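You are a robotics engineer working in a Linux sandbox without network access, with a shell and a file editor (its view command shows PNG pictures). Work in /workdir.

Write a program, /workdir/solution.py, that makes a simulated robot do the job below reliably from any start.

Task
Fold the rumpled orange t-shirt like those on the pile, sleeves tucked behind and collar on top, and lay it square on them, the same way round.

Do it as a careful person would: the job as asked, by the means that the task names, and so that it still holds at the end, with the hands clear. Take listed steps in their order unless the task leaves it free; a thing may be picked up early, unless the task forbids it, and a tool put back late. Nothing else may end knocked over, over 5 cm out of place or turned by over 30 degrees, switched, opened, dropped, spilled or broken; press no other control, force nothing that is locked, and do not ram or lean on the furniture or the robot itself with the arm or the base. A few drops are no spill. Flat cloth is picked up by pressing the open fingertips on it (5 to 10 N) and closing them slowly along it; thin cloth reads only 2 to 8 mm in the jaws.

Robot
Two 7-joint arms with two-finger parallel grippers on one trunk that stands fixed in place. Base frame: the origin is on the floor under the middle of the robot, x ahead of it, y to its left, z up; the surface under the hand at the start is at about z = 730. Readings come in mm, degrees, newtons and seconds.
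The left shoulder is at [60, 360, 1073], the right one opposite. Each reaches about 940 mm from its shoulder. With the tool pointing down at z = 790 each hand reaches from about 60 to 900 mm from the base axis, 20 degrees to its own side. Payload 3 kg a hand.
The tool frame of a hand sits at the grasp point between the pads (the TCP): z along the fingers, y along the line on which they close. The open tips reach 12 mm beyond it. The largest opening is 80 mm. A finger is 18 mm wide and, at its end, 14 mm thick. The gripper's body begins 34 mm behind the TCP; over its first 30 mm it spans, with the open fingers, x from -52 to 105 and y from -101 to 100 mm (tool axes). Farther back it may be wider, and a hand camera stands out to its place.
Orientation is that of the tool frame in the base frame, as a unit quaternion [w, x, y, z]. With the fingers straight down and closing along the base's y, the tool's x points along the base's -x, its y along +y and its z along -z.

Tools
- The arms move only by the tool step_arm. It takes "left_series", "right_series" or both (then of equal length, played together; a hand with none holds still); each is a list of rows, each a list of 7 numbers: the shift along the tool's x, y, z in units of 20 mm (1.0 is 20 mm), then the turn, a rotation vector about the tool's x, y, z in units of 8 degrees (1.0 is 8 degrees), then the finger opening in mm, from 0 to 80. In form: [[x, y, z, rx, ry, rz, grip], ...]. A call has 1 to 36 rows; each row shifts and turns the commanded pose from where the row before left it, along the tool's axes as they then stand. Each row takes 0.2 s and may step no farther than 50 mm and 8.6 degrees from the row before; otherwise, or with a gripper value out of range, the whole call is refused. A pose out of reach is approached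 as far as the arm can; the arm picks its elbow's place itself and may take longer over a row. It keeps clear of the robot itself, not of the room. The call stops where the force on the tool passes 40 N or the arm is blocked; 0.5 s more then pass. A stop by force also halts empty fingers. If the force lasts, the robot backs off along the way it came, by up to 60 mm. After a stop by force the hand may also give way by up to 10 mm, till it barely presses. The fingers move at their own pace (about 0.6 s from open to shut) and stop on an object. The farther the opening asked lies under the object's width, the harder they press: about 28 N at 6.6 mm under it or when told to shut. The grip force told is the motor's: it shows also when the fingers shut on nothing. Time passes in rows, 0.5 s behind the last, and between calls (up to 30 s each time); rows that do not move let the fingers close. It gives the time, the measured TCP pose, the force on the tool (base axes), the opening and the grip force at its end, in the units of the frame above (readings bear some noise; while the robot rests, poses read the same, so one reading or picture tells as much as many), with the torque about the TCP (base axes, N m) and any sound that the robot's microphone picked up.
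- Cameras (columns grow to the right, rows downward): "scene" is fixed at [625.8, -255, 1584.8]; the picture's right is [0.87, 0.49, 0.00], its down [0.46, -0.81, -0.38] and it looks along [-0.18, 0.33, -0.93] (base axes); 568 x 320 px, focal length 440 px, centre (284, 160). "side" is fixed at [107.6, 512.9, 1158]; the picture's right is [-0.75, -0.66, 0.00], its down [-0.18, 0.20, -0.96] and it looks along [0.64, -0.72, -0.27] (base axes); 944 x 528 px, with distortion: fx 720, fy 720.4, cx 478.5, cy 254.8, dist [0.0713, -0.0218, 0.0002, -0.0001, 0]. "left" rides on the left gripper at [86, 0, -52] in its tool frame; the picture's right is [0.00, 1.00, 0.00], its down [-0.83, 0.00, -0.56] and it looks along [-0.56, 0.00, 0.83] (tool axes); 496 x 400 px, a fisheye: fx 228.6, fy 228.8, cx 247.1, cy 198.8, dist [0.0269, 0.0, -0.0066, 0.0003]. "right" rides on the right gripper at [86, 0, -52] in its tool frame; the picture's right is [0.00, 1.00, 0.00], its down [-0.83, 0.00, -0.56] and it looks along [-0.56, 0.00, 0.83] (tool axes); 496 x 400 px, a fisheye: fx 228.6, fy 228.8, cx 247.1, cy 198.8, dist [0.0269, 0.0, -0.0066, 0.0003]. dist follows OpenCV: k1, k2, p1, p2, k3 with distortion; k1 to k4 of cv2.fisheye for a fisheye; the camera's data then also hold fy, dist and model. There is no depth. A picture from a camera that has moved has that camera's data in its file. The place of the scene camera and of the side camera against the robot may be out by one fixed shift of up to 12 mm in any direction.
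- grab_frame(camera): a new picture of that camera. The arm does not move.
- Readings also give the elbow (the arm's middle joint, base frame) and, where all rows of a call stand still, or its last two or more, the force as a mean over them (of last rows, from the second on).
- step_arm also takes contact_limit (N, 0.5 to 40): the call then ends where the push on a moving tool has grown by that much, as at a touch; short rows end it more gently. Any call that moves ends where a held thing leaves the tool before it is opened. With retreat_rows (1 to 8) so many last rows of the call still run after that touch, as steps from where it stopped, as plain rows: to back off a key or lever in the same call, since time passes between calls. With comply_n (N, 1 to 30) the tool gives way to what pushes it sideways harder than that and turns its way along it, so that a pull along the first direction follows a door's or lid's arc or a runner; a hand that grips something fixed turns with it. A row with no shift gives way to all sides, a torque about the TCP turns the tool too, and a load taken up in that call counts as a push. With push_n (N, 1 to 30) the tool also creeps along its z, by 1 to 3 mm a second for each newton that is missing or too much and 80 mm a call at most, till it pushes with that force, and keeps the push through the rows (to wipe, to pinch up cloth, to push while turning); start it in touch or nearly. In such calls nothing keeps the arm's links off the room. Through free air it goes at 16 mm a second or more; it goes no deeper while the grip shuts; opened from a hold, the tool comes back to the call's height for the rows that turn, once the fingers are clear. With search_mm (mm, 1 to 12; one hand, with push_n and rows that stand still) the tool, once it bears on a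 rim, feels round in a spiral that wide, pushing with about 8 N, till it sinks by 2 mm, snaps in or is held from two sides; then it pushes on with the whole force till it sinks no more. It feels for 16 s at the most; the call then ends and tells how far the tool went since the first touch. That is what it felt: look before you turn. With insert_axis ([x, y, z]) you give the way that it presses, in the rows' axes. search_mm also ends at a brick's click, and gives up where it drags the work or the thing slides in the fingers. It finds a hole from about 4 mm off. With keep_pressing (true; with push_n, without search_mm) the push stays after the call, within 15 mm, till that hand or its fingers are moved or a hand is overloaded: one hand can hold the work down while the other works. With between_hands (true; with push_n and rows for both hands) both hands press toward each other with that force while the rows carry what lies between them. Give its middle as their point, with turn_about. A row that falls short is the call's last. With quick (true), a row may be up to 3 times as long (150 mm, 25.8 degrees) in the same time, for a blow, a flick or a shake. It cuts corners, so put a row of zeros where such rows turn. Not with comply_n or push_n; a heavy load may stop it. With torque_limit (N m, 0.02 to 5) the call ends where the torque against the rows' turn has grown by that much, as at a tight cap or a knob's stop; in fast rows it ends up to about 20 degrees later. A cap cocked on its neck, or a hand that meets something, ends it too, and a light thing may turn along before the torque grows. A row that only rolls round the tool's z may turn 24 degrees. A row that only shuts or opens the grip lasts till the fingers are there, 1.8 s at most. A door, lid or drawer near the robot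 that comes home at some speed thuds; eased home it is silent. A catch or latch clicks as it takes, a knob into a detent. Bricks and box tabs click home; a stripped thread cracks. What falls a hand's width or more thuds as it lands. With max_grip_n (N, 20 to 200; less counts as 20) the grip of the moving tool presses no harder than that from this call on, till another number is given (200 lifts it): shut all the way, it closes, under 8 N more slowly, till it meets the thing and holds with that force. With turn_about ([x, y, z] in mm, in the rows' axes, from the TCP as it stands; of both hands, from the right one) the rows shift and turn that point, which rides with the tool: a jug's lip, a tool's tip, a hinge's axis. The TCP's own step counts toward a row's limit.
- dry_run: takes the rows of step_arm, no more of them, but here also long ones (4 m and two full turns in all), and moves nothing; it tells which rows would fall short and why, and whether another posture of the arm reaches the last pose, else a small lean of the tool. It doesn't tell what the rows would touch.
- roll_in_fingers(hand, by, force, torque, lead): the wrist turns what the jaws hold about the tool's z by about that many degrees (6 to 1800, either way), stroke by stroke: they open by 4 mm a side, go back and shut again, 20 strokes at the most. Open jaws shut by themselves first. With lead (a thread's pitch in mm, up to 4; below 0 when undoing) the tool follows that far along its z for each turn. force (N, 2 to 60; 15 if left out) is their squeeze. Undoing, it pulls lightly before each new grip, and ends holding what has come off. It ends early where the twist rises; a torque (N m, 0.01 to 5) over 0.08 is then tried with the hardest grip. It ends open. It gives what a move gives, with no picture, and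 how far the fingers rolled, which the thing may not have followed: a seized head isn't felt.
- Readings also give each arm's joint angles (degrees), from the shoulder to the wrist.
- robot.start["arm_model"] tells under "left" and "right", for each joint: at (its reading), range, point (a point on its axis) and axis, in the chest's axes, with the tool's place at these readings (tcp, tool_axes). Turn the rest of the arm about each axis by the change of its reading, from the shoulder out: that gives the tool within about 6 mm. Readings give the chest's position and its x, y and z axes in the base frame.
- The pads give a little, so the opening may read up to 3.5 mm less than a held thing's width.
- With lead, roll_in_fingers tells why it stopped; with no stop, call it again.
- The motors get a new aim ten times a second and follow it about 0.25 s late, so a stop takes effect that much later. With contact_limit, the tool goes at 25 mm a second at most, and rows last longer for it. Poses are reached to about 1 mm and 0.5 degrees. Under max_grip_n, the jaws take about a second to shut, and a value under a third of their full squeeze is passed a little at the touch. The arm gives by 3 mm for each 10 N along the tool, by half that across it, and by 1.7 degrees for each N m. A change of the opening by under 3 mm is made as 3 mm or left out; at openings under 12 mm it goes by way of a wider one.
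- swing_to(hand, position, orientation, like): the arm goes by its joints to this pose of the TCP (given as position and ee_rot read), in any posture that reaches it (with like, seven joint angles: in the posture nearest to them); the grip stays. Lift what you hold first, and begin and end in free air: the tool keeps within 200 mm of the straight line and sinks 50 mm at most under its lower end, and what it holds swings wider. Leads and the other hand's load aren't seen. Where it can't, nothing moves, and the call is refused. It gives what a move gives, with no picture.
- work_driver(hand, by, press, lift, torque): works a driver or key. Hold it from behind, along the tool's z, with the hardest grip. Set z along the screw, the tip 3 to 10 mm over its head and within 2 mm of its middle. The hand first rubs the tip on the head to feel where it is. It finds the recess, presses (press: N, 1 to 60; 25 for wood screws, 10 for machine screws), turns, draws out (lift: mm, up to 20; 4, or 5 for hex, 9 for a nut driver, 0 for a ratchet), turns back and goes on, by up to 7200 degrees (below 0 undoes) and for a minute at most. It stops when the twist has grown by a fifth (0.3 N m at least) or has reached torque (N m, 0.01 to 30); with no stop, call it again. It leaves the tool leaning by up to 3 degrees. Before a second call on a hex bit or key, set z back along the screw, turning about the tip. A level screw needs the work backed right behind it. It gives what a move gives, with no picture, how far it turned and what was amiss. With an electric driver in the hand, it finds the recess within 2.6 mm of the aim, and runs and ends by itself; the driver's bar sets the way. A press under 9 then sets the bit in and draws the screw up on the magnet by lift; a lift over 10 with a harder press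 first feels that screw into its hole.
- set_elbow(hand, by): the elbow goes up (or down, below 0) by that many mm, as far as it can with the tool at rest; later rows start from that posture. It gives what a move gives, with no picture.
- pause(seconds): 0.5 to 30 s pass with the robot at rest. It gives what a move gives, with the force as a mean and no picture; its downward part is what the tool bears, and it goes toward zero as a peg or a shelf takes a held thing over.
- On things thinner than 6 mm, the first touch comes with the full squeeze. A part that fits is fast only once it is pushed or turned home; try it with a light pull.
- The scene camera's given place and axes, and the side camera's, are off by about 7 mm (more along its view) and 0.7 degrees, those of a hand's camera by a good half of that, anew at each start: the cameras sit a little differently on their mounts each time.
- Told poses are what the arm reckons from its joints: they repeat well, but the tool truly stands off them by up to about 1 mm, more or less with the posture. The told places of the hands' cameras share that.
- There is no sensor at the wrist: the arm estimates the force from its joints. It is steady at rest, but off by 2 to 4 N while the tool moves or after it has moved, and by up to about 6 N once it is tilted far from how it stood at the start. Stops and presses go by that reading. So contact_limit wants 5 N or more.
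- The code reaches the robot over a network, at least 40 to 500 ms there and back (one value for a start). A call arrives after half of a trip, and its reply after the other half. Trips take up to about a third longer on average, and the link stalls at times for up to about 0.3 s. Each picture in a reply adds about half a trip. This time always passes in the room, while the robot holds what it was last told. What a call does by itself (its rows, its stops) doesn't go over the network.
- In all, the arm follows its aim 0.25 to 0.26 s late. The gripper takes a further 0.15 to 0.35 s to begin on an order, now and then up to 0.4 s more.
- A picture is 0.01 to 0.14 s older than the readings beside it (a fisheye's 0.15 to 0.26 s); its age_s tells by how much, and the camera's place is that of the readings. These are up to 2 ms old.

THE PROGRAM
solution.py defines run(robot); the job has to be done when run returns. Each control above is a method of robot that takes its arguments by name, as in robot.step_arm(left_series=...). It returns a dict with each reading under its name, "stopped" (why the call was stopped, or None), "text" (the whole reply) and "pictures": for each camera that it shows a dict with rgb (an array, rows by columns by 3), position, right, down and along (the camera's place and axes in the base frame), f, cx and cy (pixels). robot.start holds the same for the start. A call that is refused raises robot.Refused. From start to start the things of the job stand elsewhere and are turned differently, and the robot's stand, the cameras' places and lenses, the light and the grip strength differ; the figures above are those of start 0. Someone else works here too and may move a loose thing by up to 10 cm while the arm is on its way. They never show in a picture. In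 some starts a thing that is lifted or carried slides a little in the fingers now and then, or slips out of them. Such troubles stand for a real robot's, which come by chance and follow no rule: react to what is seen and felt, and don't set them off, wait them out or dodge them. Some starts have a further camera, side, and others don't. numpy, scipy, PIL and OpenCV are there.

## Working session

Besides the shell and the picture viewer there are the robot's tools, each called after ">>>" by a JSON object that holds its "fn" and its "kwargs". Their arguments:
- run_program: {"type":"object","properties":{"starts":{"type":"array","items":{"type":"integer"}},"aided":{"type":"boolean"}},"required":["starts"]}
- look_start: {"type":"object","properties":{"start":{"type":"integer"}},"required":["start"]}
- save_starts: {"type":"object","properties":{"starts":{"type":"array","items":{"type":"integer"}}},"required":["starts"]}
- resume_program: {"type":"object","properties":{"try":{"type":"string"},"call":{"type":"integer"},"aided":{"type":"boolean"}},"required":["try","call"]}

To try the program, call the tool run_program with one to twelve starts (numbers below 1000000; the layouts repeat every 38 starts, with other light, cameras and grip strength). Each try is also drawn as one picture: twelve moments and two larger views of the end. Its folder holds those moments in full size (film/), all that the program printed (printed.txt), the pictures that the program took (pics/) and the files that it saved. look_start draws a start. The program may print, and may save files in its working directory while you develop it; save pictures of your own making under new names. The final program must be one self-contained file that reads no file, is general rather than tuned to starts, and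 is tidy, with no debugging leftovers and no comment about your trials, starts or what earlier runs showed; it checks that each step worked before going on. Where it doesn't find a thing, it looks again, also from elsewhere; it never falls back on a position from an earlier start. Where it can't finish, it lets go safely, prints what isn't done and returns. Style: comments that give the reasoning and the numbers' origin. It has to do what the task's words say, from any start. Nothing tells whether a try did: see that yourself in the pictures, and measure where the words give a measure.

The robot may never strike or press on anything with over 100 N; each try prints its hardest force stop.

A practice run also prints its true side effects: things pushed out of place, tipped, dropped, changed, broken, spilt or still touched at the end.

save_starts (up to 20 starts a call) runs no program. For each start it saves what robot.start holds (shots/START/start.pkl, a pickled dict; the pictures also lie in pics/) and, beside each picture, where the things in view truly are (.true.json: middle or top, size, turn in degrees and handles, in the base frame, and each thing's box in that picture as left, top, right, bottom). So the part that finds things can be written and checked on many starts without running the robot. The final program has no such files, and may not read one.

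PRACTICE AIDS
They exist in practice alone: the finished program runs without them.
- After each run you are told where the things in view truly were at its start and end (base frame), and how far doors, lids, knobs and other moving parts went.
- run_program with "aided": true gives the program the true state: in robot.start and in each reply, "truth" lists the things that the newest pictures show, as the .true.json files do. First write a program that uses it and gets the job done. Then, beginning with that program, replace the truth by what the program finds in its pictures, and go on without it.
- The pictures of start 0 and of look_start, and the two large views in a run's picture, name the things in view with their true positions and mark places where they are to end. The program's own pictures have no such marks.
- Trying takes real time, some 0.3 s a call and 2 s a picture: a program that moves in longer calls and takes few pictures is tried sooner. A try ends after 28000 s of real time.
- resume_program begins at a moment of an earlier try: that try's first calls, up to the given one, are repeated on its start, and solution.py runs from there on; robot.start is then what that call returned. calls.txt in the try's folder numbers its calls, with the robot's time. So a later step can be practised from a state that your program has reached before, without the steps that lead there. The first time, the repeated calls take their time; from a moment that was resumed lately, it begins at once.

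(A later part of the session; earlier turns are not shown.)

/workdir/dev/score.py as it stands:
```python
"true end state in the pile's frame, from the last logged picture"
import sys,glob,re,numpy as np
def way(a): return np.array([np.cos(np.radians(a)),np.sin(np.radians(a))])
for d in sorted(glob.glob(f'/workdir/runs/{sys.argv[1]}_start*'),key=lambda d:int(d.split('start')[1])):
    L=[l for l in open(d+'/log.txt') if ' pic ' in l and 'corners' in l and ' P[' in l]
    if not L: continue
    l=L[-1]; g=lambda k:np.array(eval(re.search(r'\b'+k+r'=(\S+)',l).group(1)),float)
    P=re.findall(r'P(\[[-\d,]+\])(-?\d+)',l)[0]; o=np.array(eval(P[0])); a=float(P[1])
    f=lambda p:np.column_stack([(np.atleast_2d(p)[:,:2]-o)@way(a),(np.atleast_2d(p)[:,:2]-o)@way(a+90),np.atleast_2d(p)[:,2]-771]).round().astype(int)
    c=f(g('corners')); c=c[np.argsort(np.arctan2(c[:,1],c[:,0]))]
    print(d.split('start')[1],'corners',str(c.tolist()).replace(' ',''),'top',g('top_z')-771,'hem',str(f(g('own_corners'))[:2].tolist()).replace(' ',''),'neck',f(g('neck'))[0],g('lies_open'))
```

```bash
cd /workdir && ls runs/017_start0 runs/017_start0/film; python3 dev/score.py 017; cat dev/sheet.py; cat dev/crop.py; cat dev/layouts.py; python3 dev/layouts.py | head -50
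```

```text
runs/017_start0:
calls.txt
d01_survey.pkl
d01_survey.png
d02_heap.pkl
d02_heap.png
d03_rope.pkl
d03_rope.png
d04_diag.pkl
d04_diag.png
d05_laid.pkl
d05_laid.png
d06_turned.pkl
d06_turned.png
d07_turned.pkl
d07_turned.png
d08_strip.pkl
d08_strip.png
d09_strip.pkl
d09_strip.png
d12_end.pkl
d12_end.png
film
film.png
log.txt
pics
printed.txt
s10_carry_scene.jpg
s10_carry_side.jpg
s11_placed_scene.jpg
s11_placed_side.jpg
s13_end_scene.jpg
s13_end_side.jpg
solution.py

runs/017_start0/film:
00_0s.png
01_18s.png
02_42s.png
03_61s.png
04_82s.png
05_104s.png
06_138s.png
07_166s.png
08_202s.png
09_248s.png
10_270s.png
11_307s.png
0 corners [[-112,-101,12],[110,-100,31],[116,114,-15],[-112,98,15]] top 40.0 hem [[116,114,-15],[88,-67,10]] neck [118   1   1] 0.31
6 corners [[-118,-97,15],[117,-120,-27],[99,108,12],[-112,98,21]] top 36.0 hem [[96,63,5],[121,-114,-19]] neck [111 -28   8] 0.31
10 corners [[-109,-92,12],[137,-109,-24],[131,117,-12],[-106,79,21]] top 36.0 hem [[141,77,-19],[141,-100,-21]] neck [ 84 -22   7] 0.3
16 corners [[-110,-101,18],[101,-113,7],[102,105,12],[-106,94,22]] top 52.0 hem [[85,-2,8],[80,-69,4]] neck [141 -12  14] 0.3
26 corners [[248,278,-38],[96,149,-11],[158,425,-33],[-1,282,-36]] top 39.0 hem [[68,272,-35],[107,310,-39]] neck [177 304 -39] 0.2
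28 corners [[16,202,-32],[-75,643,-28],[-254,623,-39],[-177,156,-26]] top -15.0 hem [[-133,629,-39],[-176,620,-39]] neck [-104  162  -39] 0.53
"sheet.py RUN starts(comma|all) glob [cols] [half-size mm] [scale]: crops of the plan pictures round the shirt, one row a start"
import sys,glob,os,re,cv2,numpy as np,pickle
sys.path.insert(0,'/workdir/dev')
from zoom import *
run=sys.argv[1]; starts=sorted(int(d.split('start')[1]) for d in glob.glob(f'/workdir/runs/{run}_start*')) if sys.argv[2]=='all' else list(map(int,sys.argv[2].split(',')))
pat=re.compile(sys.argv[3]); cols=int(sys.argv[4]); half=float(sys.argv[5]) if len(sys.argv)>5 else 310; sc=float(sys.argv[6]) if len(sys.argv)>6 else 0.55
N=int(2*half*sc); ims=[]
for n in starts:
    d=f'/workdir/runs/{run}_start{n}/'
    fs=sorted((f for f in os.listdir(d) if re.match(r'[ds]\d\d_',f) and not f.endswith('png') and pat.search(f)),key=lambda f:f[1:3])
    for f in fs:
        if f.endswith('pkl'):
            cams=pickle.load(open(d+f,'rb')); z=785 if 'end' in f or 'pile' in f else 737
            plan=Plan(cams,float(z)); g=plan.garments()
            if 'end' in f or 'pile' in f: m=max(g,key=lambda m:area(m&plan.cream))
            else: m=max(g,key=lambda m:points_of(m)[:,1].mean()+area(m)/1000)
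            p=points_of(m); c=(p.min(0)+p.max(0))/2
            im=ortho(cams,c[0]-half,c[0]+half,c[1]-half,c[1]+half,z,sc,False)
        else:
            im=cv2.imread(d+f); h,w=im.shape[:2]; k=N/min(w,int(h*1.3)); im=cv2.resize(im,None,fx=k,fy=k,interpolation=cv2.INTER_AREA); x=max(0,(im.shape[1]-N)//2); im=im[:,x:x+N]
        o=np.zeros((N,N,3),np.uint8); o[:min(N,im.shape[0]),:min(N,im.shape[1])]=im[:N,:N]
        cv2.putText(o,f'{n} {f[:-4]}',(4,14),0,0.5,(0,130,0),2); ims.append(o)
while len(ims)%cols: ims.append(ims[0]*0)
cv2.imwrite('/workdir/view/a.jpg',np.vstack([np.hstack(ims[i:i+cols]) for i in range(0,len(ims),cols)]),[1,88])
"crop.py cols files...: crops round the orange things of side/scene shots"
import sys,cv2,numpy as np
cols=int(sys.argv[1]); W,H=1800//cols,int(1800//cols*0.75); ims=[]
for f in sys.argv[2:]:
    im=cv2.imread(f); b,g,r=im.astype(float).transpose(2,0,1); m=cv2.morphologyEx(((r>1.55*g)&(g>1.25*b)&(r>50)).astype(np.uint8),cv2.MORPH_OPEN,np.ones((5,5)))
    ys,xs=np.nonzero(m)
    if len(xs)<50: continue
    cx,cy=(xs.min()+xs.max())/2,(ys.min()+ys.max())/2; k=min(W/(np.ptp(xs)+50),H/(np.ptp(ys)+50))
    o=cv2.warpAffine(im,np.array([[k,0,W/2-k*cx],[0,k,H/2-k*cy]]),(W,H),flags=cv2.INTER_CUBIC)
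    cv2.putText(o,f.split('start')[1][:-4],(4,16),0,0.55,(0,200,0),2); ims.append(o)
while len(ims)%cols: ims.append(ims[0]*0)
cv2.imwrite('/workdir/view/b.jpg',np.vstack([np.hstack(ims[i:i+cols]) for i in range(0,len(ims),cols)]),[1,88])
import json,glob,numpy as np,pickle
def layout(n):
    seen={}
    for f in sorted(glob.glob(f'/workdir/shots/{n}/pics/*.true.json')):
        d=json.load(open(f)); d=d if isinstance(d,list) else d.get('things',d)
        for t in d:
            k=t['name']+(str(round(t['centre'][2])) if 'folded' in t['name'] else '')
            seen.setdefault(k,t)
    return seen
if __name__=='__main__':
    s=layout(0)
    for k,t in s.items(): print(k,{a:b for a,b in t.items() if a!='box'})
    import sys
    exec(open('/workdir/src/a_motion.py').read()+open('/workdir/src/b_vision.py').read())
    for n in range(38):
        s=layout(n); p=[t for k,t in s.items() if 'folded' in k]; p.sort(key=lambda t:-t['centre'][2])
        st=pickle.load(open(f'/workdir/shots/{n}/start.pkl','rb'))
        plan=Plan([st['pictures'][h] for h in HANDS],730.)
        blue=(plan.yellow<-0.25)[:,(PLAN_Y>-500)&(PLAN_Y<300)].mean(1)>0.3
        far=PLAN_X[np.argmax(blue&(PLAN_X>700))]
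        t=p[0] if p else None
        if t:
            c=np.array(t['centre'][:2]); a=way(t['yaw']+90); b=way(t['yaw']+180)
            cs=np.array([c+i*122*a+j*107*b for i in(-1,1) for j in(-1,1)])
            print(n,'near',int(far-700),'pile',c.astype(int),'dir',int(t['yaw']+90),'ymax',int(cs[:,1].max()),'xmin',int(cs[:,0].min()),'xmax',int(cs[:,0].max()),'Rfar',int(np.linalg.norm(c+122*a-[60,-360])),'Rnear',int(np.linalg.norm(c-122*a-[60,-360])),'Lnearleft',int(np.linalg.norm(c-122*a+85*b-[60,360])),'heap',np.array(s['orange t-shirt']['centre'][:2]).astype(int))
orange t-shirt {'name': 'orange t-shirt', 'centre': [641.0, -54.0, 756.0], 'corners': [[758.0, -28.0, 733.0], [639.0, 95.0, 738.0], [515.0, -78.0, 735.0], [638.0, -188.0, 760.0]], 'top_z': 810.0, 'own_corners': [[585.0, -73.0, 736.0], [614.0, -28.0, 732.0], [649.0, -88.0, 731.0], [650.0, 91.0, 737.0]], 'lies_open': 0.2, 'neck': [684.0, -19.0, 732.0]}
folded orange t-shirt761 {'name': 'folded orange t-shirt', 'centre': [686.0, -355.0, 761.0], 'size': [215.0, 244.0, 21.0], 'yaw': -89.0, 'tilt': 0, 'foot_top_z': [751.0, 771.0]}
folded orange t-shirt740 {'name': 'folded orange t-shirt', 'centre': [684.0, -363.0, 740.0], 'size': [215.0, 244.0, 21.0], 'yaw': -92.0, 'tilt': 0, 'foot_top_z': [728.0, 752.0]}
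0 near 340 pile [ 686 -355] dir 1 ymax -245 xmin 562 xmax 809 Rfar 748 Rnear 504 Lnearleft 807 heap [641 -54]
1 near 432 pile [ 703 -377] dir 31 ymax -222 xmin 543 xmax 862 Rfar 748 Rnear 544 Lnearleft 879 heap [646  -4]
2 near 456 pile [ 668 -204] dir -28 ymax -52 xmin 510 xmax 825 Rfar 722 Rnear 543 Lnearleft 691 heap [684 121]
3 near 280 pile [ 583 -421] dir 18 ymax -281 xmin 433 xmax 732 Rfar 639 Rnear 418 Lnearleft 830 heap [551 -83]
4 near 324 pile [ 672 -410] dir -18 ymax -270 xmin 522 xmax 821 Rfar 733 Rnear 496 Lnearleft 834 heap [ 594 -147]
5 near 380 pile [ 625 -501] dir 5 ymax -383 xmin 494 xmax 755 Rfar 698 Rnear 468 Lnearleft 899 heap [ 621 -206]
6 near 186 pile [ 484 -540] dir 10 ymax -413 xmin 345 xmax 622 Rfar 566 Rnear 364 Lnearleft 885 heap [ 441 -205]
7 near 386 pile [ 614 -321] dir -31 ymax -166 xmin 454 xmax 773 Rfar 659 Rnear 460 Lnearleft 735 heap [606 -45]
8 near 296 pile [ 668 -239] dir -2 ymax -127 xmin 542 xmax 793 Rfar 739 Rnear 501 Lnearleft 706 heap [582  54]
9 near 342 pile [ 682 -355] dir -5 ymax -237 xmin 551 xmax 812 Rfar 743 Rnear 500 Lnearleft 801 heap [545  66]
10 near 190 pile [ 381 -311] dir -3 ymax -197 xmin 253 xmax 508 Rfar 444 Rnear 206 Lnearleft 614 heap [430  43]
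11 near 488 pile [ 801 -301] dir -28 ymax -149 xmin 643 xmax 958 Rfar 848 Rnear 643 Lnearleft 855 heap [741  81]
13 near 360 pile [ 650 -586] dir 16 ymax -449 xmin 503 xmax 796 Rfar 732 Rnear 539 Lnearleft 1004 heap [ 615 -205]
14 near 240 pile [ 490 -420] dir -8 ymax -297 xmin 354 xmax 625 Rfar 556 Rnear 312 Lnearleft 750 heap [ 551 -117]
15 near 336 pile [ 576 -468] dir 14 ymax -334 xmin 431 xmax 720 Rfar 639 Rnear 420 Lnearleft 861 heap [598 -35]
16 near 384 pile [ 568 -424] dir 1 ymax -314 xmin 444 xmax 691 Rfar 633 Rnear 391 Lnearleft 799 heap [ 721 -154]
17 near 190 pile [ 405 -424] dir 21 ymax -280 xmin 252 xmax 557 Rfar 459 Rnear 254 Lnearleft 774 heap [437 -80]
18 near 240 pile [ 482 -465] dir -22 ymax -320 xmin 328 xmax 635 Rfar 555 Rnear 314 Lnearleft 778 heap [ 537 -193]
19 near 404 pile [ 733 -364] dir 12 ymax -233 xmin 591 xmax 874 Rfar 792 Rnear 554 Lnearleft 855 heap [670 -47]
20 near 386 pile [ 638 -348] dir -3 ymax -234 xmin 510 xmax 765 Rfar 699 Rnear 456 Lnearleft 769 heap [610  20]
21 near 450 pile [ 760 -403] dir 16 ymax -266 xmin 613 xmax 906 Rfar 817 Rnear 587 Lnearleft 907 heap [683  47]
22 near 390 pile [ 746 -331] dir -27 ymax -180 xmin 588 xmax 903 Rfar 795 Rnear 583 Lnearleft 832 heap [662  72]
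23 near 284 pile [ 588 -497] dir -19 ymax -356 xmin 437 xmax 738 Rfar 667 Rnear 423 Lnearleft 858 heap [ 496 -123]
24 near 290 pile [ 668 -465] dir -16 ymax -328 xmin 521 xmax 814 Rfar 738 Rnear 495 Lnearleft 876 heap [583 -81]
25 near 246 pile [ 459 -276] dir -28 ymax -124 xmin 301 xmax 616 Rfar 507 Rnear 323 Lnearleft 602 heap [467  -2]
26 near 240 pile [ 479 -245] dir 10 ymax -118 xmin 340 xmax 617 Rfar 556 Rnear 313 Lnearleft 612 heap [557  51]
27 near 294 pile [ 626 -390] dir -18 ymax -250 xmin 476 xmax 775 Rfar 685 Rnear 450 Lnearleft 790 heap [557  17]
28 near 190 pile [ 391 -209] dir -12 ymax -78 xmin 249 xmax 532 Rfar 467 Rnear 275 Lnearleft 514 heap [441  58]
29 near 238 pile [ 580 -500] dir -11 ymax -371 xmin 439 xmax 720 Rfar 660 Rnear 416 Lnearleft 860 heap [447 -43]
30 near 388 pile [ 763 -345] dir -2 ymax -233 xmin 637 xmax 888 Rfar 824 Rnear 581 Lnearleft 848 heap [625  17]
31 near 342 pile [ 631 -445] dir -7 ymax -323 xmin 496 xmax 765 Rfar 699 Rnear 455 Lnearleft 842 heap [586  31]
32 near 390 pile [ 718 -432] dir -27 ymax -281 xmin 560 xmax 875 Rfar 777 Rnear 549 Lnearleft 884 heap [ 623 -114]
33 near 406 pile [ 749 -349] dir -29 ymax -196 xmin 590 xmax 907 Rfar 797 Rnear 586 Lnearleft 848 heap [648 -56]
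34 near 400 pile [ 592 -444] dir 19 ymax -303 xmin 441 xmax 742 Rfar 648 Rnear 434 Lnearleft 856 heap [625  -2]
35 near 336 pile [ 680 -269] dir -20 ymax -126 xmin 528 xmax 831 Rfar 736 Rnear 522 Lnearleft 736 heap [571  76]
36 near 382 pile [ 692 -453] dir 24 ymax -305 xmin 537 xmax 846 Rfar 744 Rnear 539 Lnearleft 923 heap [653  13]
37 near 346 pile [ 647 -403] dir 8 ymax -280 xmin 511 xmax 782 Rfar 708 Rnear 470 Lnearleft 831 heap [596 -75]
```

View /workdir/start0/pics/000_scene.png

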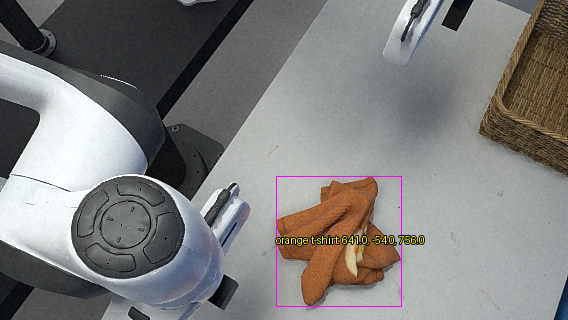

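```bash
cd /workdir && python3 dev/sheet.py 017 0,6,10,16 'diag|laid|strip|end.pkl' 5 310 0.55; cat runs/017_start0/log.txt | cut -c1-220 | head -150
```

```text
start 0 /workdir/runs/017_start0
#1 [3s t=2.7] step 6  | l [481,191,1220] F[-2,-2,-2] w79.9 q[13,-16,7,113,3,88,20] | r [479,-330,1220] F[0,0,0] w79.9 q[4,-22,0,118,0,88,4] 
#2 pic left corners=[[758,-28,733],[639,95,738],[515,-78,735],[638,-188,760]] top_z=810 own_corners=[[585,-73,736],[614,-28,732],[649,-88,731],[650,91,737]] lies_open=0.2 neck=[684,-19,732] 
#4 [10s t=7.2] step 12  | l [500,200,1200] F[0,-2,-3] w79.9 q[22,-16,0,116,-5,81,-68] | r [500,-199,1201] F[1,-1,0] w79.9 q[21,-16,1,116,-4,81,-68] 
route 190 [(-41, 120)]
near 337.0 pile [ 684. -353.] 1.1 left -243 basket 292.0 yc 103 xn 367.0
#7 [18s t=12.4] step 9  | r [430,-561,1128] F[1,1,1] w79.9 q[6,-28,-30,135,-14,71,-107] 
#8 [26s t=16.5] step 12  | l [637,74,760] F[-1,-1,0] w43.9 q[25,44,2,104,-2,32,-75] 
#9 [33s t=18.1] step 3  | l [635,76,746] F[0,-1,0] w43.9 q[24,45,2,104,-2,31,-75] 
#10 [89s t=23.3] step 4 {'push_n': 7.0} | l [638,76,744] F[1,-1,7] w4.0 q[24,46,2,103,-3,31,-75] 
pinched {'left': 4.0}
#11 [155s t=29.0] step 24  | l [520,544,1329] F[0,-1,-2] w4.0 q[1,-8,-20,88,-3,99,-184] 
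#12 [211s t=34.7] step 23  | l [516,-174,761] F[0,-1,-1] w4.0 q[42,52,9,87,-11,42,-124] 
#13 [223s t=36.3] step 1  | l [518,-173,760] F[-1,-1,-2] w36.0 q[42,53,9,87,-11,42,-124] 
#14 [235s t=38.0] step 3  | l [517,-193,880] F[0,-3,-1] w36.0 q[42,43,10,85,-9,53,-125] 
#15 [240s t=42.1] step 13  | l [515,305,1132] F[0,-1,-3] w79.9 q[21,-18,-11,128,-9,70,-76] | r [516,-94,1130] F[1,0,0] w79.9 q[25,-4,7,114,-4,72,-57] 
#16 pic left corners=[[591,302,732],[557,347,732],[488,-174,740],[526,-201,741]] top_z=771 own_corners=[[462,169,739],[557,347,732],[610,192,736],[526,-201,741]] lies_open=0.38 neck=[525,65,736] 
rope {'left': array([560., 350.]), 'right': array([ 514., -202.])} reach 525 length 554
#18 [248s t=47.3] step 11  | l [557,331,876] F[1,-1,0] w43.9 q[15,11,-11,138,4,31,-8] | r [505,-183,875] F[2,1,1] w43.9 q[19,8,2,141,-2,30,-88] 
#19 dry every row is in reach
PERFORM open_up 35 {(0.0, 0.0): inf}
#20 [251s t=49.4] step 4  | l [556,330,758] F[0,-2,0] w43.9 q[11,29,-6,135,10,17,-13] | r [507,-182,759] F[1,0,2] w43.9 q[19,27,2,138,-3,14,-87] 
#21 [260s t=51.1] step 3  | l [558,329,746] F[0,-2,0] w43.9 q[10,31,-5,134,10,15,-13] | r [506,-183,746] F[0,1,0] w43.9 q[19,29,2,138,-3,13,-87] 
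#22 [283s t=53.5] step 4 {'push_n': 7.0} | l [558,328,744] F[0,-4,6] w3.3 q[11,31,-5,134,10,15,-12] | r [507,-182,742] F[-1,-1,7] w4.3 q[20,30,1,137,-4,13,-86] 
pinched {'left': 3.3, 'right': 4.3}
#23 [323s t=57.5] step 16  | l [746,370,1126] F[0,-2,-2] w3.3 q[9,25,-12,77,5,79,-4] | r [747,-123,1127] F[0,-1,1] w4.3 q[17,35,3,59,-2,86,-71] 
#24 [359s t=61.2] step 14  | l [379,370,800] F[-1,-2,-1] w3.3 q[9,5,-9,169,7,5,-6] | r [378,-122,798] F[2,0,1] w4.3 q[27,13,8,156,-8,12,-47] 
#25 [371s t=62.4] step 1  | l [378,371,780] F[0,-1,-2] w3.3 q[6,11,-3,168,18,2,-15] | r [377,-109,765] F[1,0,1] w4.3 q[33,20,4,153,-8,8,-45] 
#26 [385s t=64.1] step 1  | r [377,-110,765] F[1,0,1] w49.8 q[32,20,4,153,-8,8,-45] 
#27 [405s t=67.0] step 10  | r [535,34,1131] F[1,1,0] w79.9 q[31,15,13,89,-11,83,-44] 
#28 pic right corners=[[525,-82,732],[651,247,739],[350,371,767],[365,-141,741]] top_z=785 own_corners=[[579,168,736],[373,371,769],[653,234,732],[367,-142,734]] lies_open=0.57 neck=[556,-29,732] 
diagonal 620 136 [602.  78.] print 0.0
#29 [435s t=70.9] step 10  | r [602,78,758] F[0,0,1] w43.6 q[28,53,13,88,-16,42,-88] 
#30 [445s t=72.4] step 3  | r [602,78,746] F[1,0,2] w43.6 q[28,54,13,88,-17,40,-88] 
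#31 [472s t=75.8] step 4 {'push_n': 7.0} | r [603,79,744] F[0,-1,7] w3.6 q[28,54,13,87,-17,40,-88] 
pinched {'right': 3.6}
#32 [514s t=81.5] step 24  | l [832,303,1170] F[-1,-3,-2] w3.3 q[10,46,-30,44,53,91,-101] | r [832,-90,1141] F[0,2,1] w3.3 q[15,46,8,46,-7,70,-69] 
#33 [548s t=86.3] step 19  | l [362,302,758] F[1,-2,-1] w3.3 q[52,20,-24,160,77,8,-138] | r [376,-89,757] F[2,1,0] w3.3 q[33,22,5,150,-14,8,-39] 
#34 [558s t=87.9] step 1  | l [364,300,759] F[1,-2,-1] w36.3 q[52,20,-23,160,78,8,-137] | r [376,-89,758] F[1,1,-2] w36.3 q[33,22,5,150,-14,8,-39] 
#35 [566s t=91.8] step 10  | l [496,304,1130] F[0,0,-1] w79.9 q[129,35,-129,130,22,74,-102] | r [496,-99,1130] F[0,0,0] w79.9 q[22,-8,10,118,-3,72,-58] 
#36 [569s t=97.9] swin 0 {'hand': 'left'} | l [497,302,1131] F[0,-3,-2] w79.9 q[9,-20,0,131,-5,70,-79] 
#37 pic left corners=[[729,-64,736],[632,324,732],[344,317,735],[370,-114,742]] top_z=762 own_corners=[[632,324,732],[344,309,740],[503,-12,744],[729,-64,736]] lies_open=0.74 neck=[455,-130,732] 
laid score 453 angle 82.0 [ 444. -144.] up False
line tip [  6. -60.] top [  42. -127.] corner [ 493. -121.] hem [478. -65.]
#39 [574s t=101.9] step 6  | l [573,305,874] F[0,-1,0] w36.0 q[8,13,-2,134,1,32,-92] | r [578,-105,875] F[2,0,2] w35.6 q[19,22,8,121,-5,38,-53] 
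#40 dry every row is in reach
PERFORM turn_over 36 {(0.0, 0.0): inf}
#41 [576s t=104.0] step 4  | l [572,306,761] F[0,-2,0] w36.0 q[7,30,0,132,1,18,-93] | r [579,-103,759] F[0,-1,1] w35.6 q[20,36,6,119,-8,25,-50] 
#42 [581s t=105.7] step 3  | l [572,305,745] F[-1,0,0] w36.0 q[7,32,0,131,1,17,-92] | r [578,-105,746] F[2,0,2] w35.6 q[20,38,5,118,-8,24,-50] 
#43 [615s t=112.2] step 4 {'push_n': 7.0} | l [573,305,745] F[0,-1,8] w4.6 q[6,32,0,131,1,16,-92] | r [579,-103,744] F[2,0,7] w3.6 q[20,39,5,118,-8,24,-50] 
pinched {'left': 4.6, 'right': 3.6}
#44 [644s t=116.9] step 19  | l [833,329,1139] F[0,0,-2] w4.6 q[3,43,-1,46,0,84,-88] | r [833,-83,1140] F[1,1,1] w3.6 q[15,47,9,43,-8,71,-68] 
#45 [671s t=121.7] step 19  | l [375,330,759] F[1,-2,-1] w4.6 q[6,16,0,167,0,-3,-85] | r [376,-82,759] F[1,0,0] w3.3 q[87,33,-42,154,-27,-14,-11] 
#46 [680s t=123.3] step 1  | l [376,330,758] F[1,-1,-1] w35.6 q[6,16,0,167,0,-3,-85] | r [375,-83,758] F[1,2,1] w36.3 q[88,34,-43,154,-26,-14,-11] 
#47 [684s t=126.8] step 9  | l [495,303,1129] F[0,-2,1] w79.9 q[9,-21,0,132,-5,70,-79] | r [496,-98,1130] F[1,0,-1] w79.9 q[116,-30,-71,116,-32,81,-34] 
#48 [687s t=130.6] swin 0 {'hand': 'right'} | r [497,-96,1130] F[1,1,2] w79.9 q[26,-7,6,117,-4,72,-57] 
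#49 pic left corners=[[743,-17,732],[633,350,739],[363,339,743],[376,-102,733]] top_z=756 own_corners=[[424,351,734],[633,350,739],[735,-24,733],[516,-41,739]] lies_open=0.76 neck=[475,-121,732] 
turned score 601 angle 87.8 [ 469. -139.] up False
line tip [  3. -53.] top [  36. -124.] corner [ 499. -148.] hem [497. -92.]
#51 [692s t=134.7] step 7  | l [580,339,875] F[0,-1,-2] w36.3 q[6,14,-3,134,1,33,-91] | r [595,-93,875] F[0,1,0] w36.0 q[22,24,4,117,-3,39,-59] 
#52 dry every row is in reach
PERFORM turn_over 36 {(0.0, 0.0): inf}
#53 [695s t=136.9] step 4  | l [579,338,759] F[-2,0,-1] w36.3 q[4,30,-2,131,2,19,-91] | r [595,-92,760] F[0,1,0] w36.0 q[22,38,4,115,-5,27,-58] 
#54 [699s t=138.3] step 3  | l [580,338,746] F[-2,-1,1] w36.3 q[4,32,-2,130,2,17,-91] | r [594,-92,746] F[0,0,2] w36.0 q[22,40,4,114,-5,26,-58] 
#55 [721s t=142.8] step 4 {'push_n': 7.0} | l [580,338,744] F[-1,-1,7] w3.0 q[3,33,-1,130,2,17,-92] | r [595,-91,744] F[0,0,6] w3.3 q[23,40,4,114,-6,26,-57] 
pinched {'left': 3.0, 'right': 3.3}
#56 [750s t=147.6] step 19  | l [832,344,1141] F[-2,-1,0] w2.6 q[2,43,-1,47,0,83,-89] | r [834,-87,1141] F[0,0,-1] w3.3 q[17,48,6,42,-5,72,-69] 
#57 [778s t=152.4] step 19  | l [376,345,757] F[0,-2,-2] w2.6 q[3,17,0,167,1,-3,-88] | r [375,-89,758] F[1,0,1] w3.3 q[86,33,-41,156,-22,-15,-17] 
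#58 [785s t=153.9] step 1  | l [375,346,758] F[2,-2,-2] w35.6 q[2,16,1,167,1,-4,-88] | r [375,-89,758] F[2,1,0] w36.3 q[87,33,-42,156,-20,-15,-16] 
#59 [791s t=157.2] step 9  | l [497,301,1130] F[1,-1,-1] w79.9 q[8,-20,1,131,-5,70,-79] | r [497,-96,1130] F[1,1,1] w79.9 q[137,22,-112,117,16,74,-72] 
#60 [795s t=161.8] swin 0 {'hand': 'right'} | r [497,-97,1130] F[1,2,1] w79.9 q[31,-7,2,117,-4,72,-56] 
#61 pic left corners=[[743,-23,732],[651,355,738],[366,352,745],[371,-108,739]] top_z=749 own_corners=[[642,355,732],[418,352,742],[509,-22,742],[743,-23,732]] lies_open=0.8 neck=[475,-122,732] 
turned score 596 angle 88.8 [ 471. -139.] up True
line tip [  8. -51.] top [  29. -102.] corner [ 505. -171.] hem [504. -93.]
zigzag {'right': 195, 'left': 195}
#63 [801s t=166.3] step 6  | l [574,346,876] F[-1,-1,0] w36.3 q[5,13,-3,135,1,33,-91] | r [574,-96,875] F[1,0,-1] w36.3 q[22,21,5,121,-4,38,-60] 
#64 dry every row is in reach
PERFORM fold_sides 36 {(0.0, 0.0): inf}
#65 [805s t=168.4] step 4  | l [575,347,759] F[-1,-1,-1] w36.3 q[4,30,-2,132,2,18,-91] | r [575,-96,759] F[0,-1,3] w36.3 q[22,36,4,118,-6,25,-58] 
#66 [810s t=169.8] step 3  | l [574,347,747] F[1,0,0] w36.3 q[2,32,-1,132,2,17,-92] | r [575,-96,746] F[1,0,2] w36.3 q[22,38,4,118,-6,24,-58] 
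#67 [826s t=172.9] step 4 {'push_n': 7.0} | l [575,347,745] F[0,0,6] w2.6 q[3,32,-1,131,2,16,-91] | r [574,-95,744] F[1,0,7] w3.6 q[23,38,4,118,-6,23,-57] 
pinched {'left': 2.6, 'right': 3.6}
#68 [848s t=177.2] step 17  | l [565,351,1152] F[-1,-3,-2] w2.6 q[2,-10,-1,118,0,73,-89] | r [565,-97,1153] F[0,1,-2] w3.6 q[19,1,9,105,0,74,-62] 
#69 [863s t=180.7] step 13  | l [378,350,941] F[0,-3,1] w2.6 q[3,-29,-1,169,-1,40,-88] | r [376,-96,942] F[2,0,1] w3.6 q[25,-11,16,152,5,39,-54] 
#70 [882s t=184.2] step 13  | l [566,351,754] F[-1,-1,0] w2.6 q[2,33,-1,123,1,39,-90] | r [565,-96,754] F[0,0,2] w3.6 q[18,40,8,110,2,44,-67] 
#71 [893s t=185.9] step 1  | l [566,351,754] F[0,-1,0] w29.7 q[2,33,-1,123,1,39,-90] | r [566,-96,754] F[1,1,1] w29.4 q[19,40,8,109,2,44,-66] 
#72 [901s t=187.5] step 4  | l [595,351,790] F[1,0,-1] w29.7 q[2,32,-1,117,1,46,-90] | r [595,-96,790] F[0,0,0] w29.4 q[18,39,8,104,1,51,-66] 
#73 [904s t=190.2] step 9  | l [476,303,1130] F[0,-1,-1] w79.9 q[6,-25,4,135,-4,70,-80] | r [478,-98,1131] F[1,0,1] w79.9 q[20,-10,13,121,-2,72,-57] 
#74 pic left corners=[[578,-110,737],[571,355,752],[391,356,746],[390,-118,742]] top_z=753 own_corners=[[519,355,732],[445,350,732],[531,-3,731],[420,-29,737]] lies_open=0.52 neck=[482,-119,732] 
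strip [481. 114.] -91.3 length 494 near [-95.0, -95.0, -96.0, -98.0, -98.0, -95.0, -94.0] far [92.0, 96.0, 98.0, 95.0, 93.0, 94.0, 95.0] widths [187.0, 191.0, 194.0, 193.0, 191.0, 189.0, 189.0] print [([78.0, 2.0], -0.9)
#76 [909s t=193.7] step 6  | l [430,560,1131] F[0,-2,-1] w79.9 q[-5,-26,-21,135,-9,70,-110] 
#77 [912s t=196.3] step 8  | r [683,-374,1070] F[1,1,2] w79.9 q[5,14,-1,101,-21,68,-77] 
#78 pic right corners=[[578,-110,737],[571,355,752],[391,356,746],[390,-118,742]] top_z=753 own_corners=[[519,355,732],[445,350,732],[531,-3,731],[420,-29,737]] lies_open=0.52 neck=[482,-119,732] P[686,-355]1 P[684,-363]
pile [ 684. -356.] 0.3
route 190 [(-41, 120)]
shove -41 120 right 0 [ 802. -458.  747.]
#79 [917s t=201.7] step 18  | r [802,-458,931] F[0,2,0] w79.9 q[4,46,-18,72,14,64,27] 
#80 dry every row is in reach
PERFORM shove 36 {(0.0,): inf}
#81 [921s t=204.9] step 9  | r [802,-459,747] F[0,0,1] w79.9 q[2,64,-14,69,16,50,26] 
#82 [926s t=209.3] step 14  | r [692,-364,747] F[1,0,-1] w79.9 q[12,45,-13,106,18,31,29] 
#83 [928s t=211.2] step 5  | r [712,-379,930] F[0,0,-1] w79.9 q[15,28,-18,103,11,51,32] 
#84 [931s t=215.7] step 18  | r [593,-299,1070] F[1,1,0] w79.9 q[15,1,-2,118,-21,68,-68] 
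#85 pic right corners=[[578,-110,737],[571,355,752],[391,356,746],[390,-118,742]] top_z=753 own_corners=[[519,355,732],[445,350,732],[531,-3,731],[420,-29,737]] lies_open=0.52 neck=[482,-119,732] P[589,-274]2 P[592,-282]
pile [ 587. -275.] 1.8
route 0 []
#86 [934s t=219.3] step 6  | l [477,304,1130] F[0,-1,-1] w79.9 q[7,-24,2,134,-4,70,-79] | r [478,-97,1131] F[1,1,0] w79.9 q[25,-10,8,120,-3,73,-56] 
strip [481. 115.] -91.4 length 493 near [-95.0, -95.0, -96.0, -96.0, -98.0, -97.0, -93.0] far [92.0, 96.0, 98.0, 95.0, 93.0, 94.0, 96.0] widths [187.0, 191.0, 194.0, 191.0, 191.0, 191.0, 189.0] print [([79.0, 2.0], -0.9)
carry 150 half 82
pitch {'left': np.float64(14.0), 'right': np.float64(14.0)}
#89 [939s t=224.2] step 13  | l [563,243,950] F[0,-2,-1] w43.9 q[17,11,-5,121,4,62,-172] | r [400,-12,950] F[1,1,1] w43.9 q[23,-3,24,145,-19,30,64] 
#90 [941s t=226.9] swin 0 {'hand': 'left'} | l [563,243,951] F[0,-2,-1] w43.9 q[-38,17,52,121,-11,63,-160] 
#91 [942s t=228.4] swin 0 {'hand': 'right'} | r [399,-14,950] F[1,1,1] w43.9 q[35,-3,12,145,-20,30,65] 
#92 dry every row is in reach
PERFORM carry 34 {(0.5, 0.5): inf}
pitch {'left': np.float64(14.0), 'right': np.float64(14.0)}
#93 [944s t=230.5] step 4  | l [562,112,830] F[0,-1,1] w43.9 q[-16,38,43,113,-25,53,-140] | r [399,116,830] F[0,0,1] w43.9 q[44,27,11,123,-37,28,88] 
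#94 [946s t=232.0] step 3  | l [563,113,761] F[1,-2,-1] w43.9 q[-12,46,37,111,-30,48,-138] | r [398,117,761] F[0,0,1] w43.9 q[48,36,5,119,-43,21,94] 
#95 [951s t=233.2] step 2  | l [563,113,751] F[2,-2,0] w43.9 q[-11,47,36,111,-31,47,-138] | r [399,116,750] F[0,1,1] w43.9 q[49,38,4,119,-44,20,95] 
#96 [991s t=239.8] step 4 {'push_n': 7.0} | l [562,112,748] F[1,-1,7] w7.6 q[-11,48,36,111,-31,46,-138] | r [400,118,747] F[1,2,8] w5.0 q[49,39,4,118,-44,20,94] 
pinched {'left': 7.6, 'right': 5.0}
#97 [1057s t=247.9] step 36  | l [734,-187,1053] F[-1,-2,0] w4.6 q[24,59,30,44,-15,55,-49] | r [738,-353,1055] F[1,0,0] w4.3 q[8,25,-14,87,21,71,-103] 
#98 [1062s t=248.9] step 1  | l [734,-189,1056] F[0,-1,-1] w4.6 q[24,58,30,46,-16,54,-48] | r [739,-352,1057] F[1,0,-1] w4.3 q[8,25,-14,87,21,71,-104] 
#99 pic side corners=[[805,-359,841],[796,-164,849],[706,-167,817],[671,-358,834]] top_z=1060 own_corners=[[739,-183,804],[722,-334,821],[737,-289,861],[735,-273,861]] lies_open=0.11 neck=[761,-268,816] P[589,-274]2 P[59
#100 pic scene corners=[[807,-358,841],[797,-164,850],[707,-167,817],[672,-358,834]] top_z=1060 own_corners=[[739,-183,804],[724,-334,821],[738,-288,861],[736,-272,861]] lies_open=0.11 neck=[762,-267,816] P[589,-274]2 P[
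#101 [1101s t=254.8] step 19  | l [480,-196,798] F[2,0,3] w5.0 q[42,44,10,104,-38,15,-4] | r [483,-361,797] F[3,1,1] w4.3 q[2,16,3,147,87,12,-170] 
#102 pic side corners=[[700,-371,806],[701,-156,751],[482,-179,778],[482,-375,787]] top_z=814 own_corners=[[701,-156,751],[679,-338,784],[657,-296,786],[668,-260,779]] lies_open=0.3 neck=[706,-269,774] P[589,-274]2 P[592
#103 pic scene corners=[[700,-371,806],[701,-156,751],[482,-179,778],[482,-375,787]] top_z=814 own_corners=[[701,-156,751],[679,-338,784],[657,-295,786],[668,-259,779]] lies_open=0.3 neck=[706,-269,774] P[589,-274]2 P[59
#104 [1130s t=258.4] step 1  | l [478,-198,795] F[0,0,-1] w36.0 q[42,44,10,104,-37,15,-4] | r [484,-361,797] F[0,0,0] w36.3 q[2,16,3,147,88,12,-171] 
#105 [1140s t=260.7] step 7  | l [445,-197,900] F[-2,-1,-2] w36.0 q[30,31,26,110,-24,27,-16] | r [450,-362,901] F[1,0,-1] w36.3 q[0,-9,-1,160,34,26,-122] 
#106 [1141s t=262.7] step 4  | l [446,-79,990] F[1,-3,-1] w36.0 q[5,10,43,125,4,37,-44] | r [452,-482,990] F[1,0,0] w36.3 q[-12,-14,-9,147,13,54,-121] 
#107 [1144s t=266.6] step 15  | l [431,561,1130] F[-1,-3,0] w36.0 q[-26,-24,-2,134,-1,70,-118] 
#108 [1146s t=268.8] step 6  | r [586,-294,1071] F[0,-1,1] w79.9 q[-4,0,17,119,-21,67,-68] 
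#109 pic right corners=[[704,-369,802],[701,-157,750],[474,-180,786],[482,-377,783]] top_z=811 own_corners=[[701,-157,750],[681,-337,782],[659,-295,783],[668,-259,778]] lies_open=0.31 neck=[707,-267,772] P[589,-274]2 P[5
return 94 -84 1.5
route 318 [(90, np.float64(84.0258437694975)), (180, np.float64(94.31469882566202))]
shove 90 84 right 0 [ 582. -130.  747.]
#112 [1151s t=272.6] step 5  | r [580,-130,930] F[0,0,1] w79.9 q[8,20,22,114,-30,61,-45] 
#113 dry every row is in reach
PERFORM shove 36 {(0.0,): inf}
#114 [1157s t=275.6] step 9  | r [581,-130,747] F[0,0,1] w79.9 q[13,41,15,111,-41,45,-34] 
#115 [1185s t=279.5] step 11  | r [586,-238,746] F[0,1,1] w79.9 q[5,37,11,119,-44,38,-39] 
#116 [1196s t=281.6] step 5  | r [583,-214,930] F[2,1,0] w79.9 q[2,14,18,122,-29,55,-52] 
#117 [1197s t=283.4] step 5  | r [589,-380,1070] F[0,1,0] w79.9 q[-8,-2,11,122,-22,64,-76] 
#118 pic right corners=[[694,-457,802],[702,-236,752],[481,-250,786],[472,-448,783]] top_z=811 own_corners=[[709,-243,757],[673,-424,782],[656,-380,782],[667,-345,778]] lies_open=0.31 neck=[706,-356,772] P[588,-352]-3 P[
return 99 6 -3.4
route 169 [(180, np.float64(99.15835153461263))]
shove 180 99 right 0 [ 424. -349.  747.]
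#119 [1201s t=287.8] step 14  | r [425,-349,931] F[2,-1,2] w79.9 q[-14,-22,22,171,18,16,-6] 
#120 dry every row is in reach
```

View /workdir/view/a.jpg

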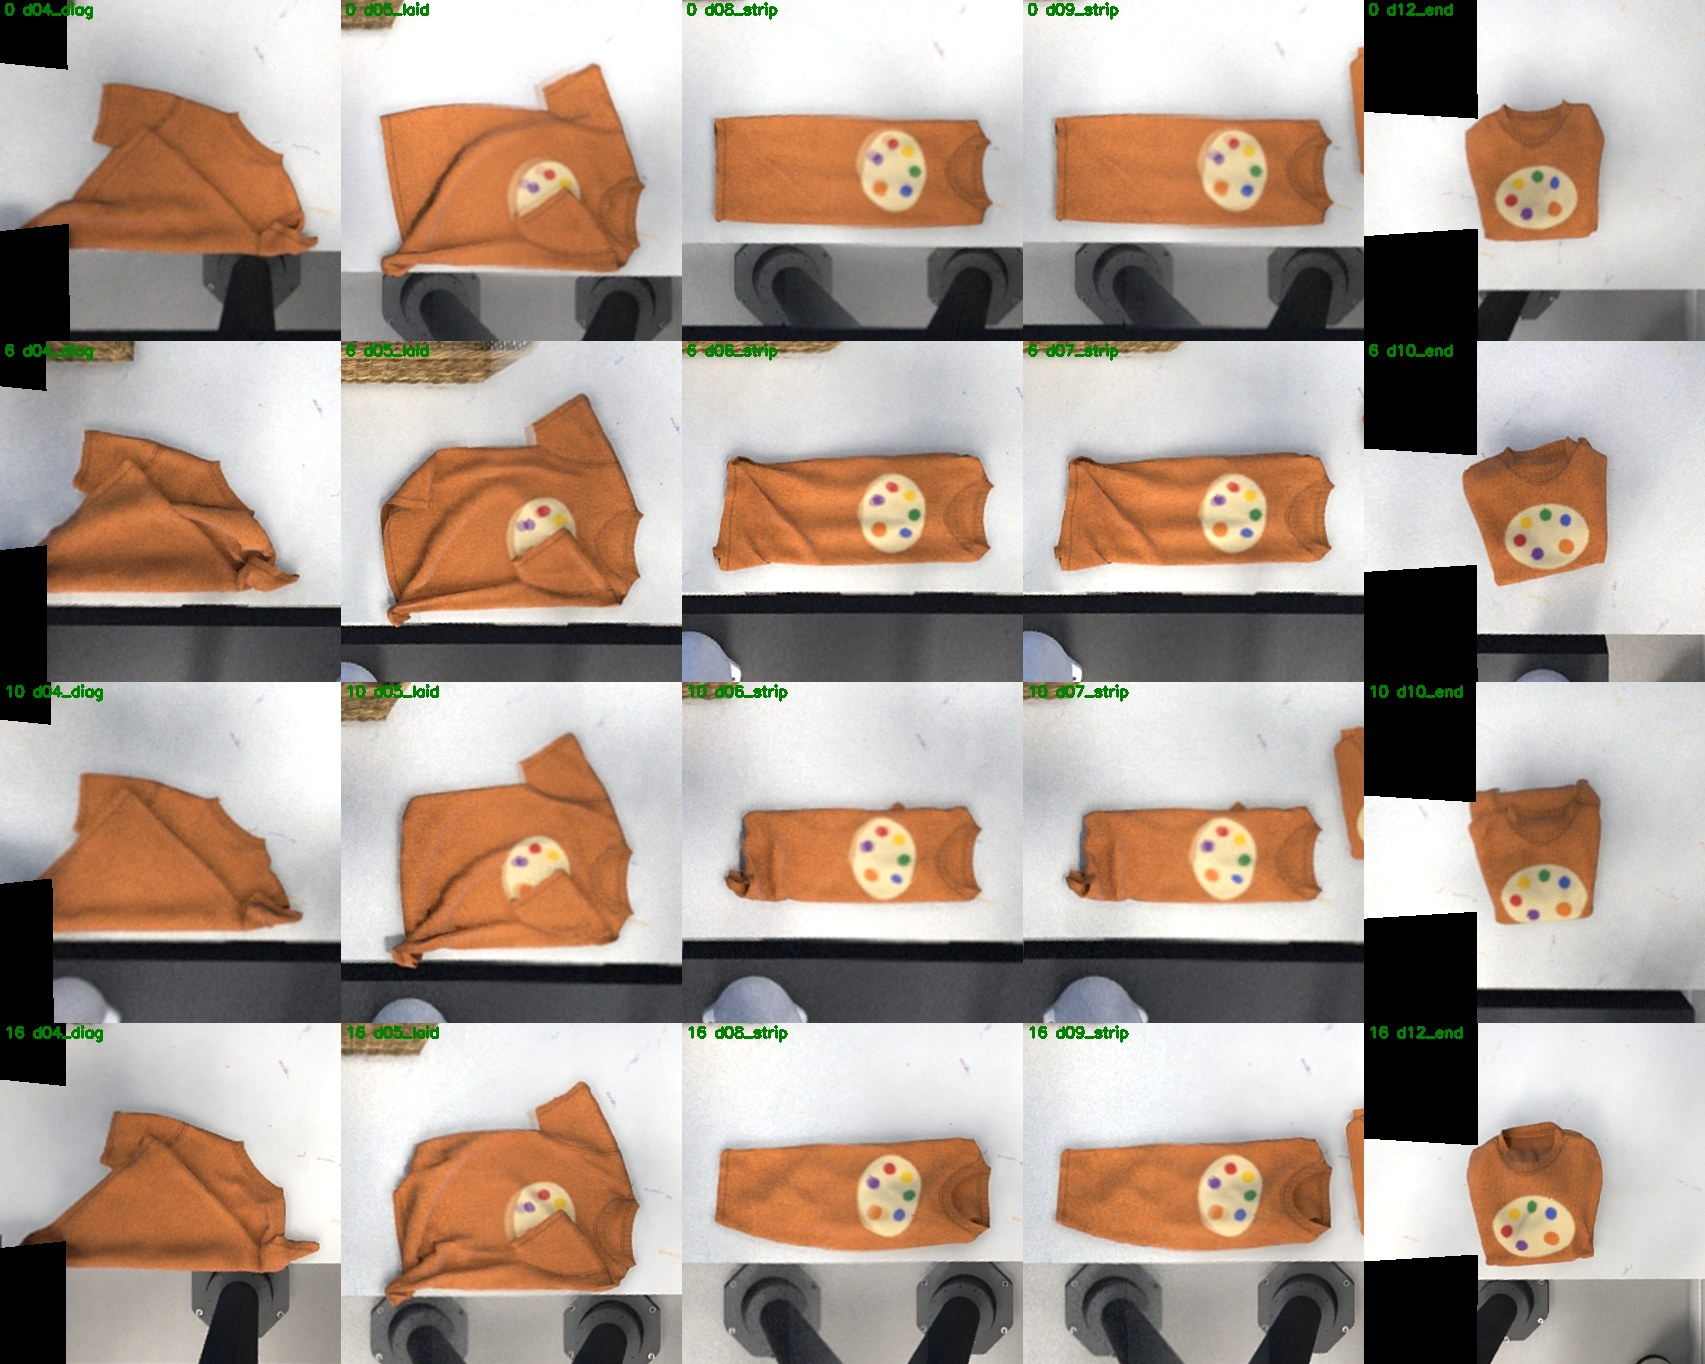

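```bash
cd /workdir && python3 dev/crop.py 3 runs/017_start0/s1*_side.jpg runs/017_start0/s1*_scene.jpg
```

```text
(no output)
```

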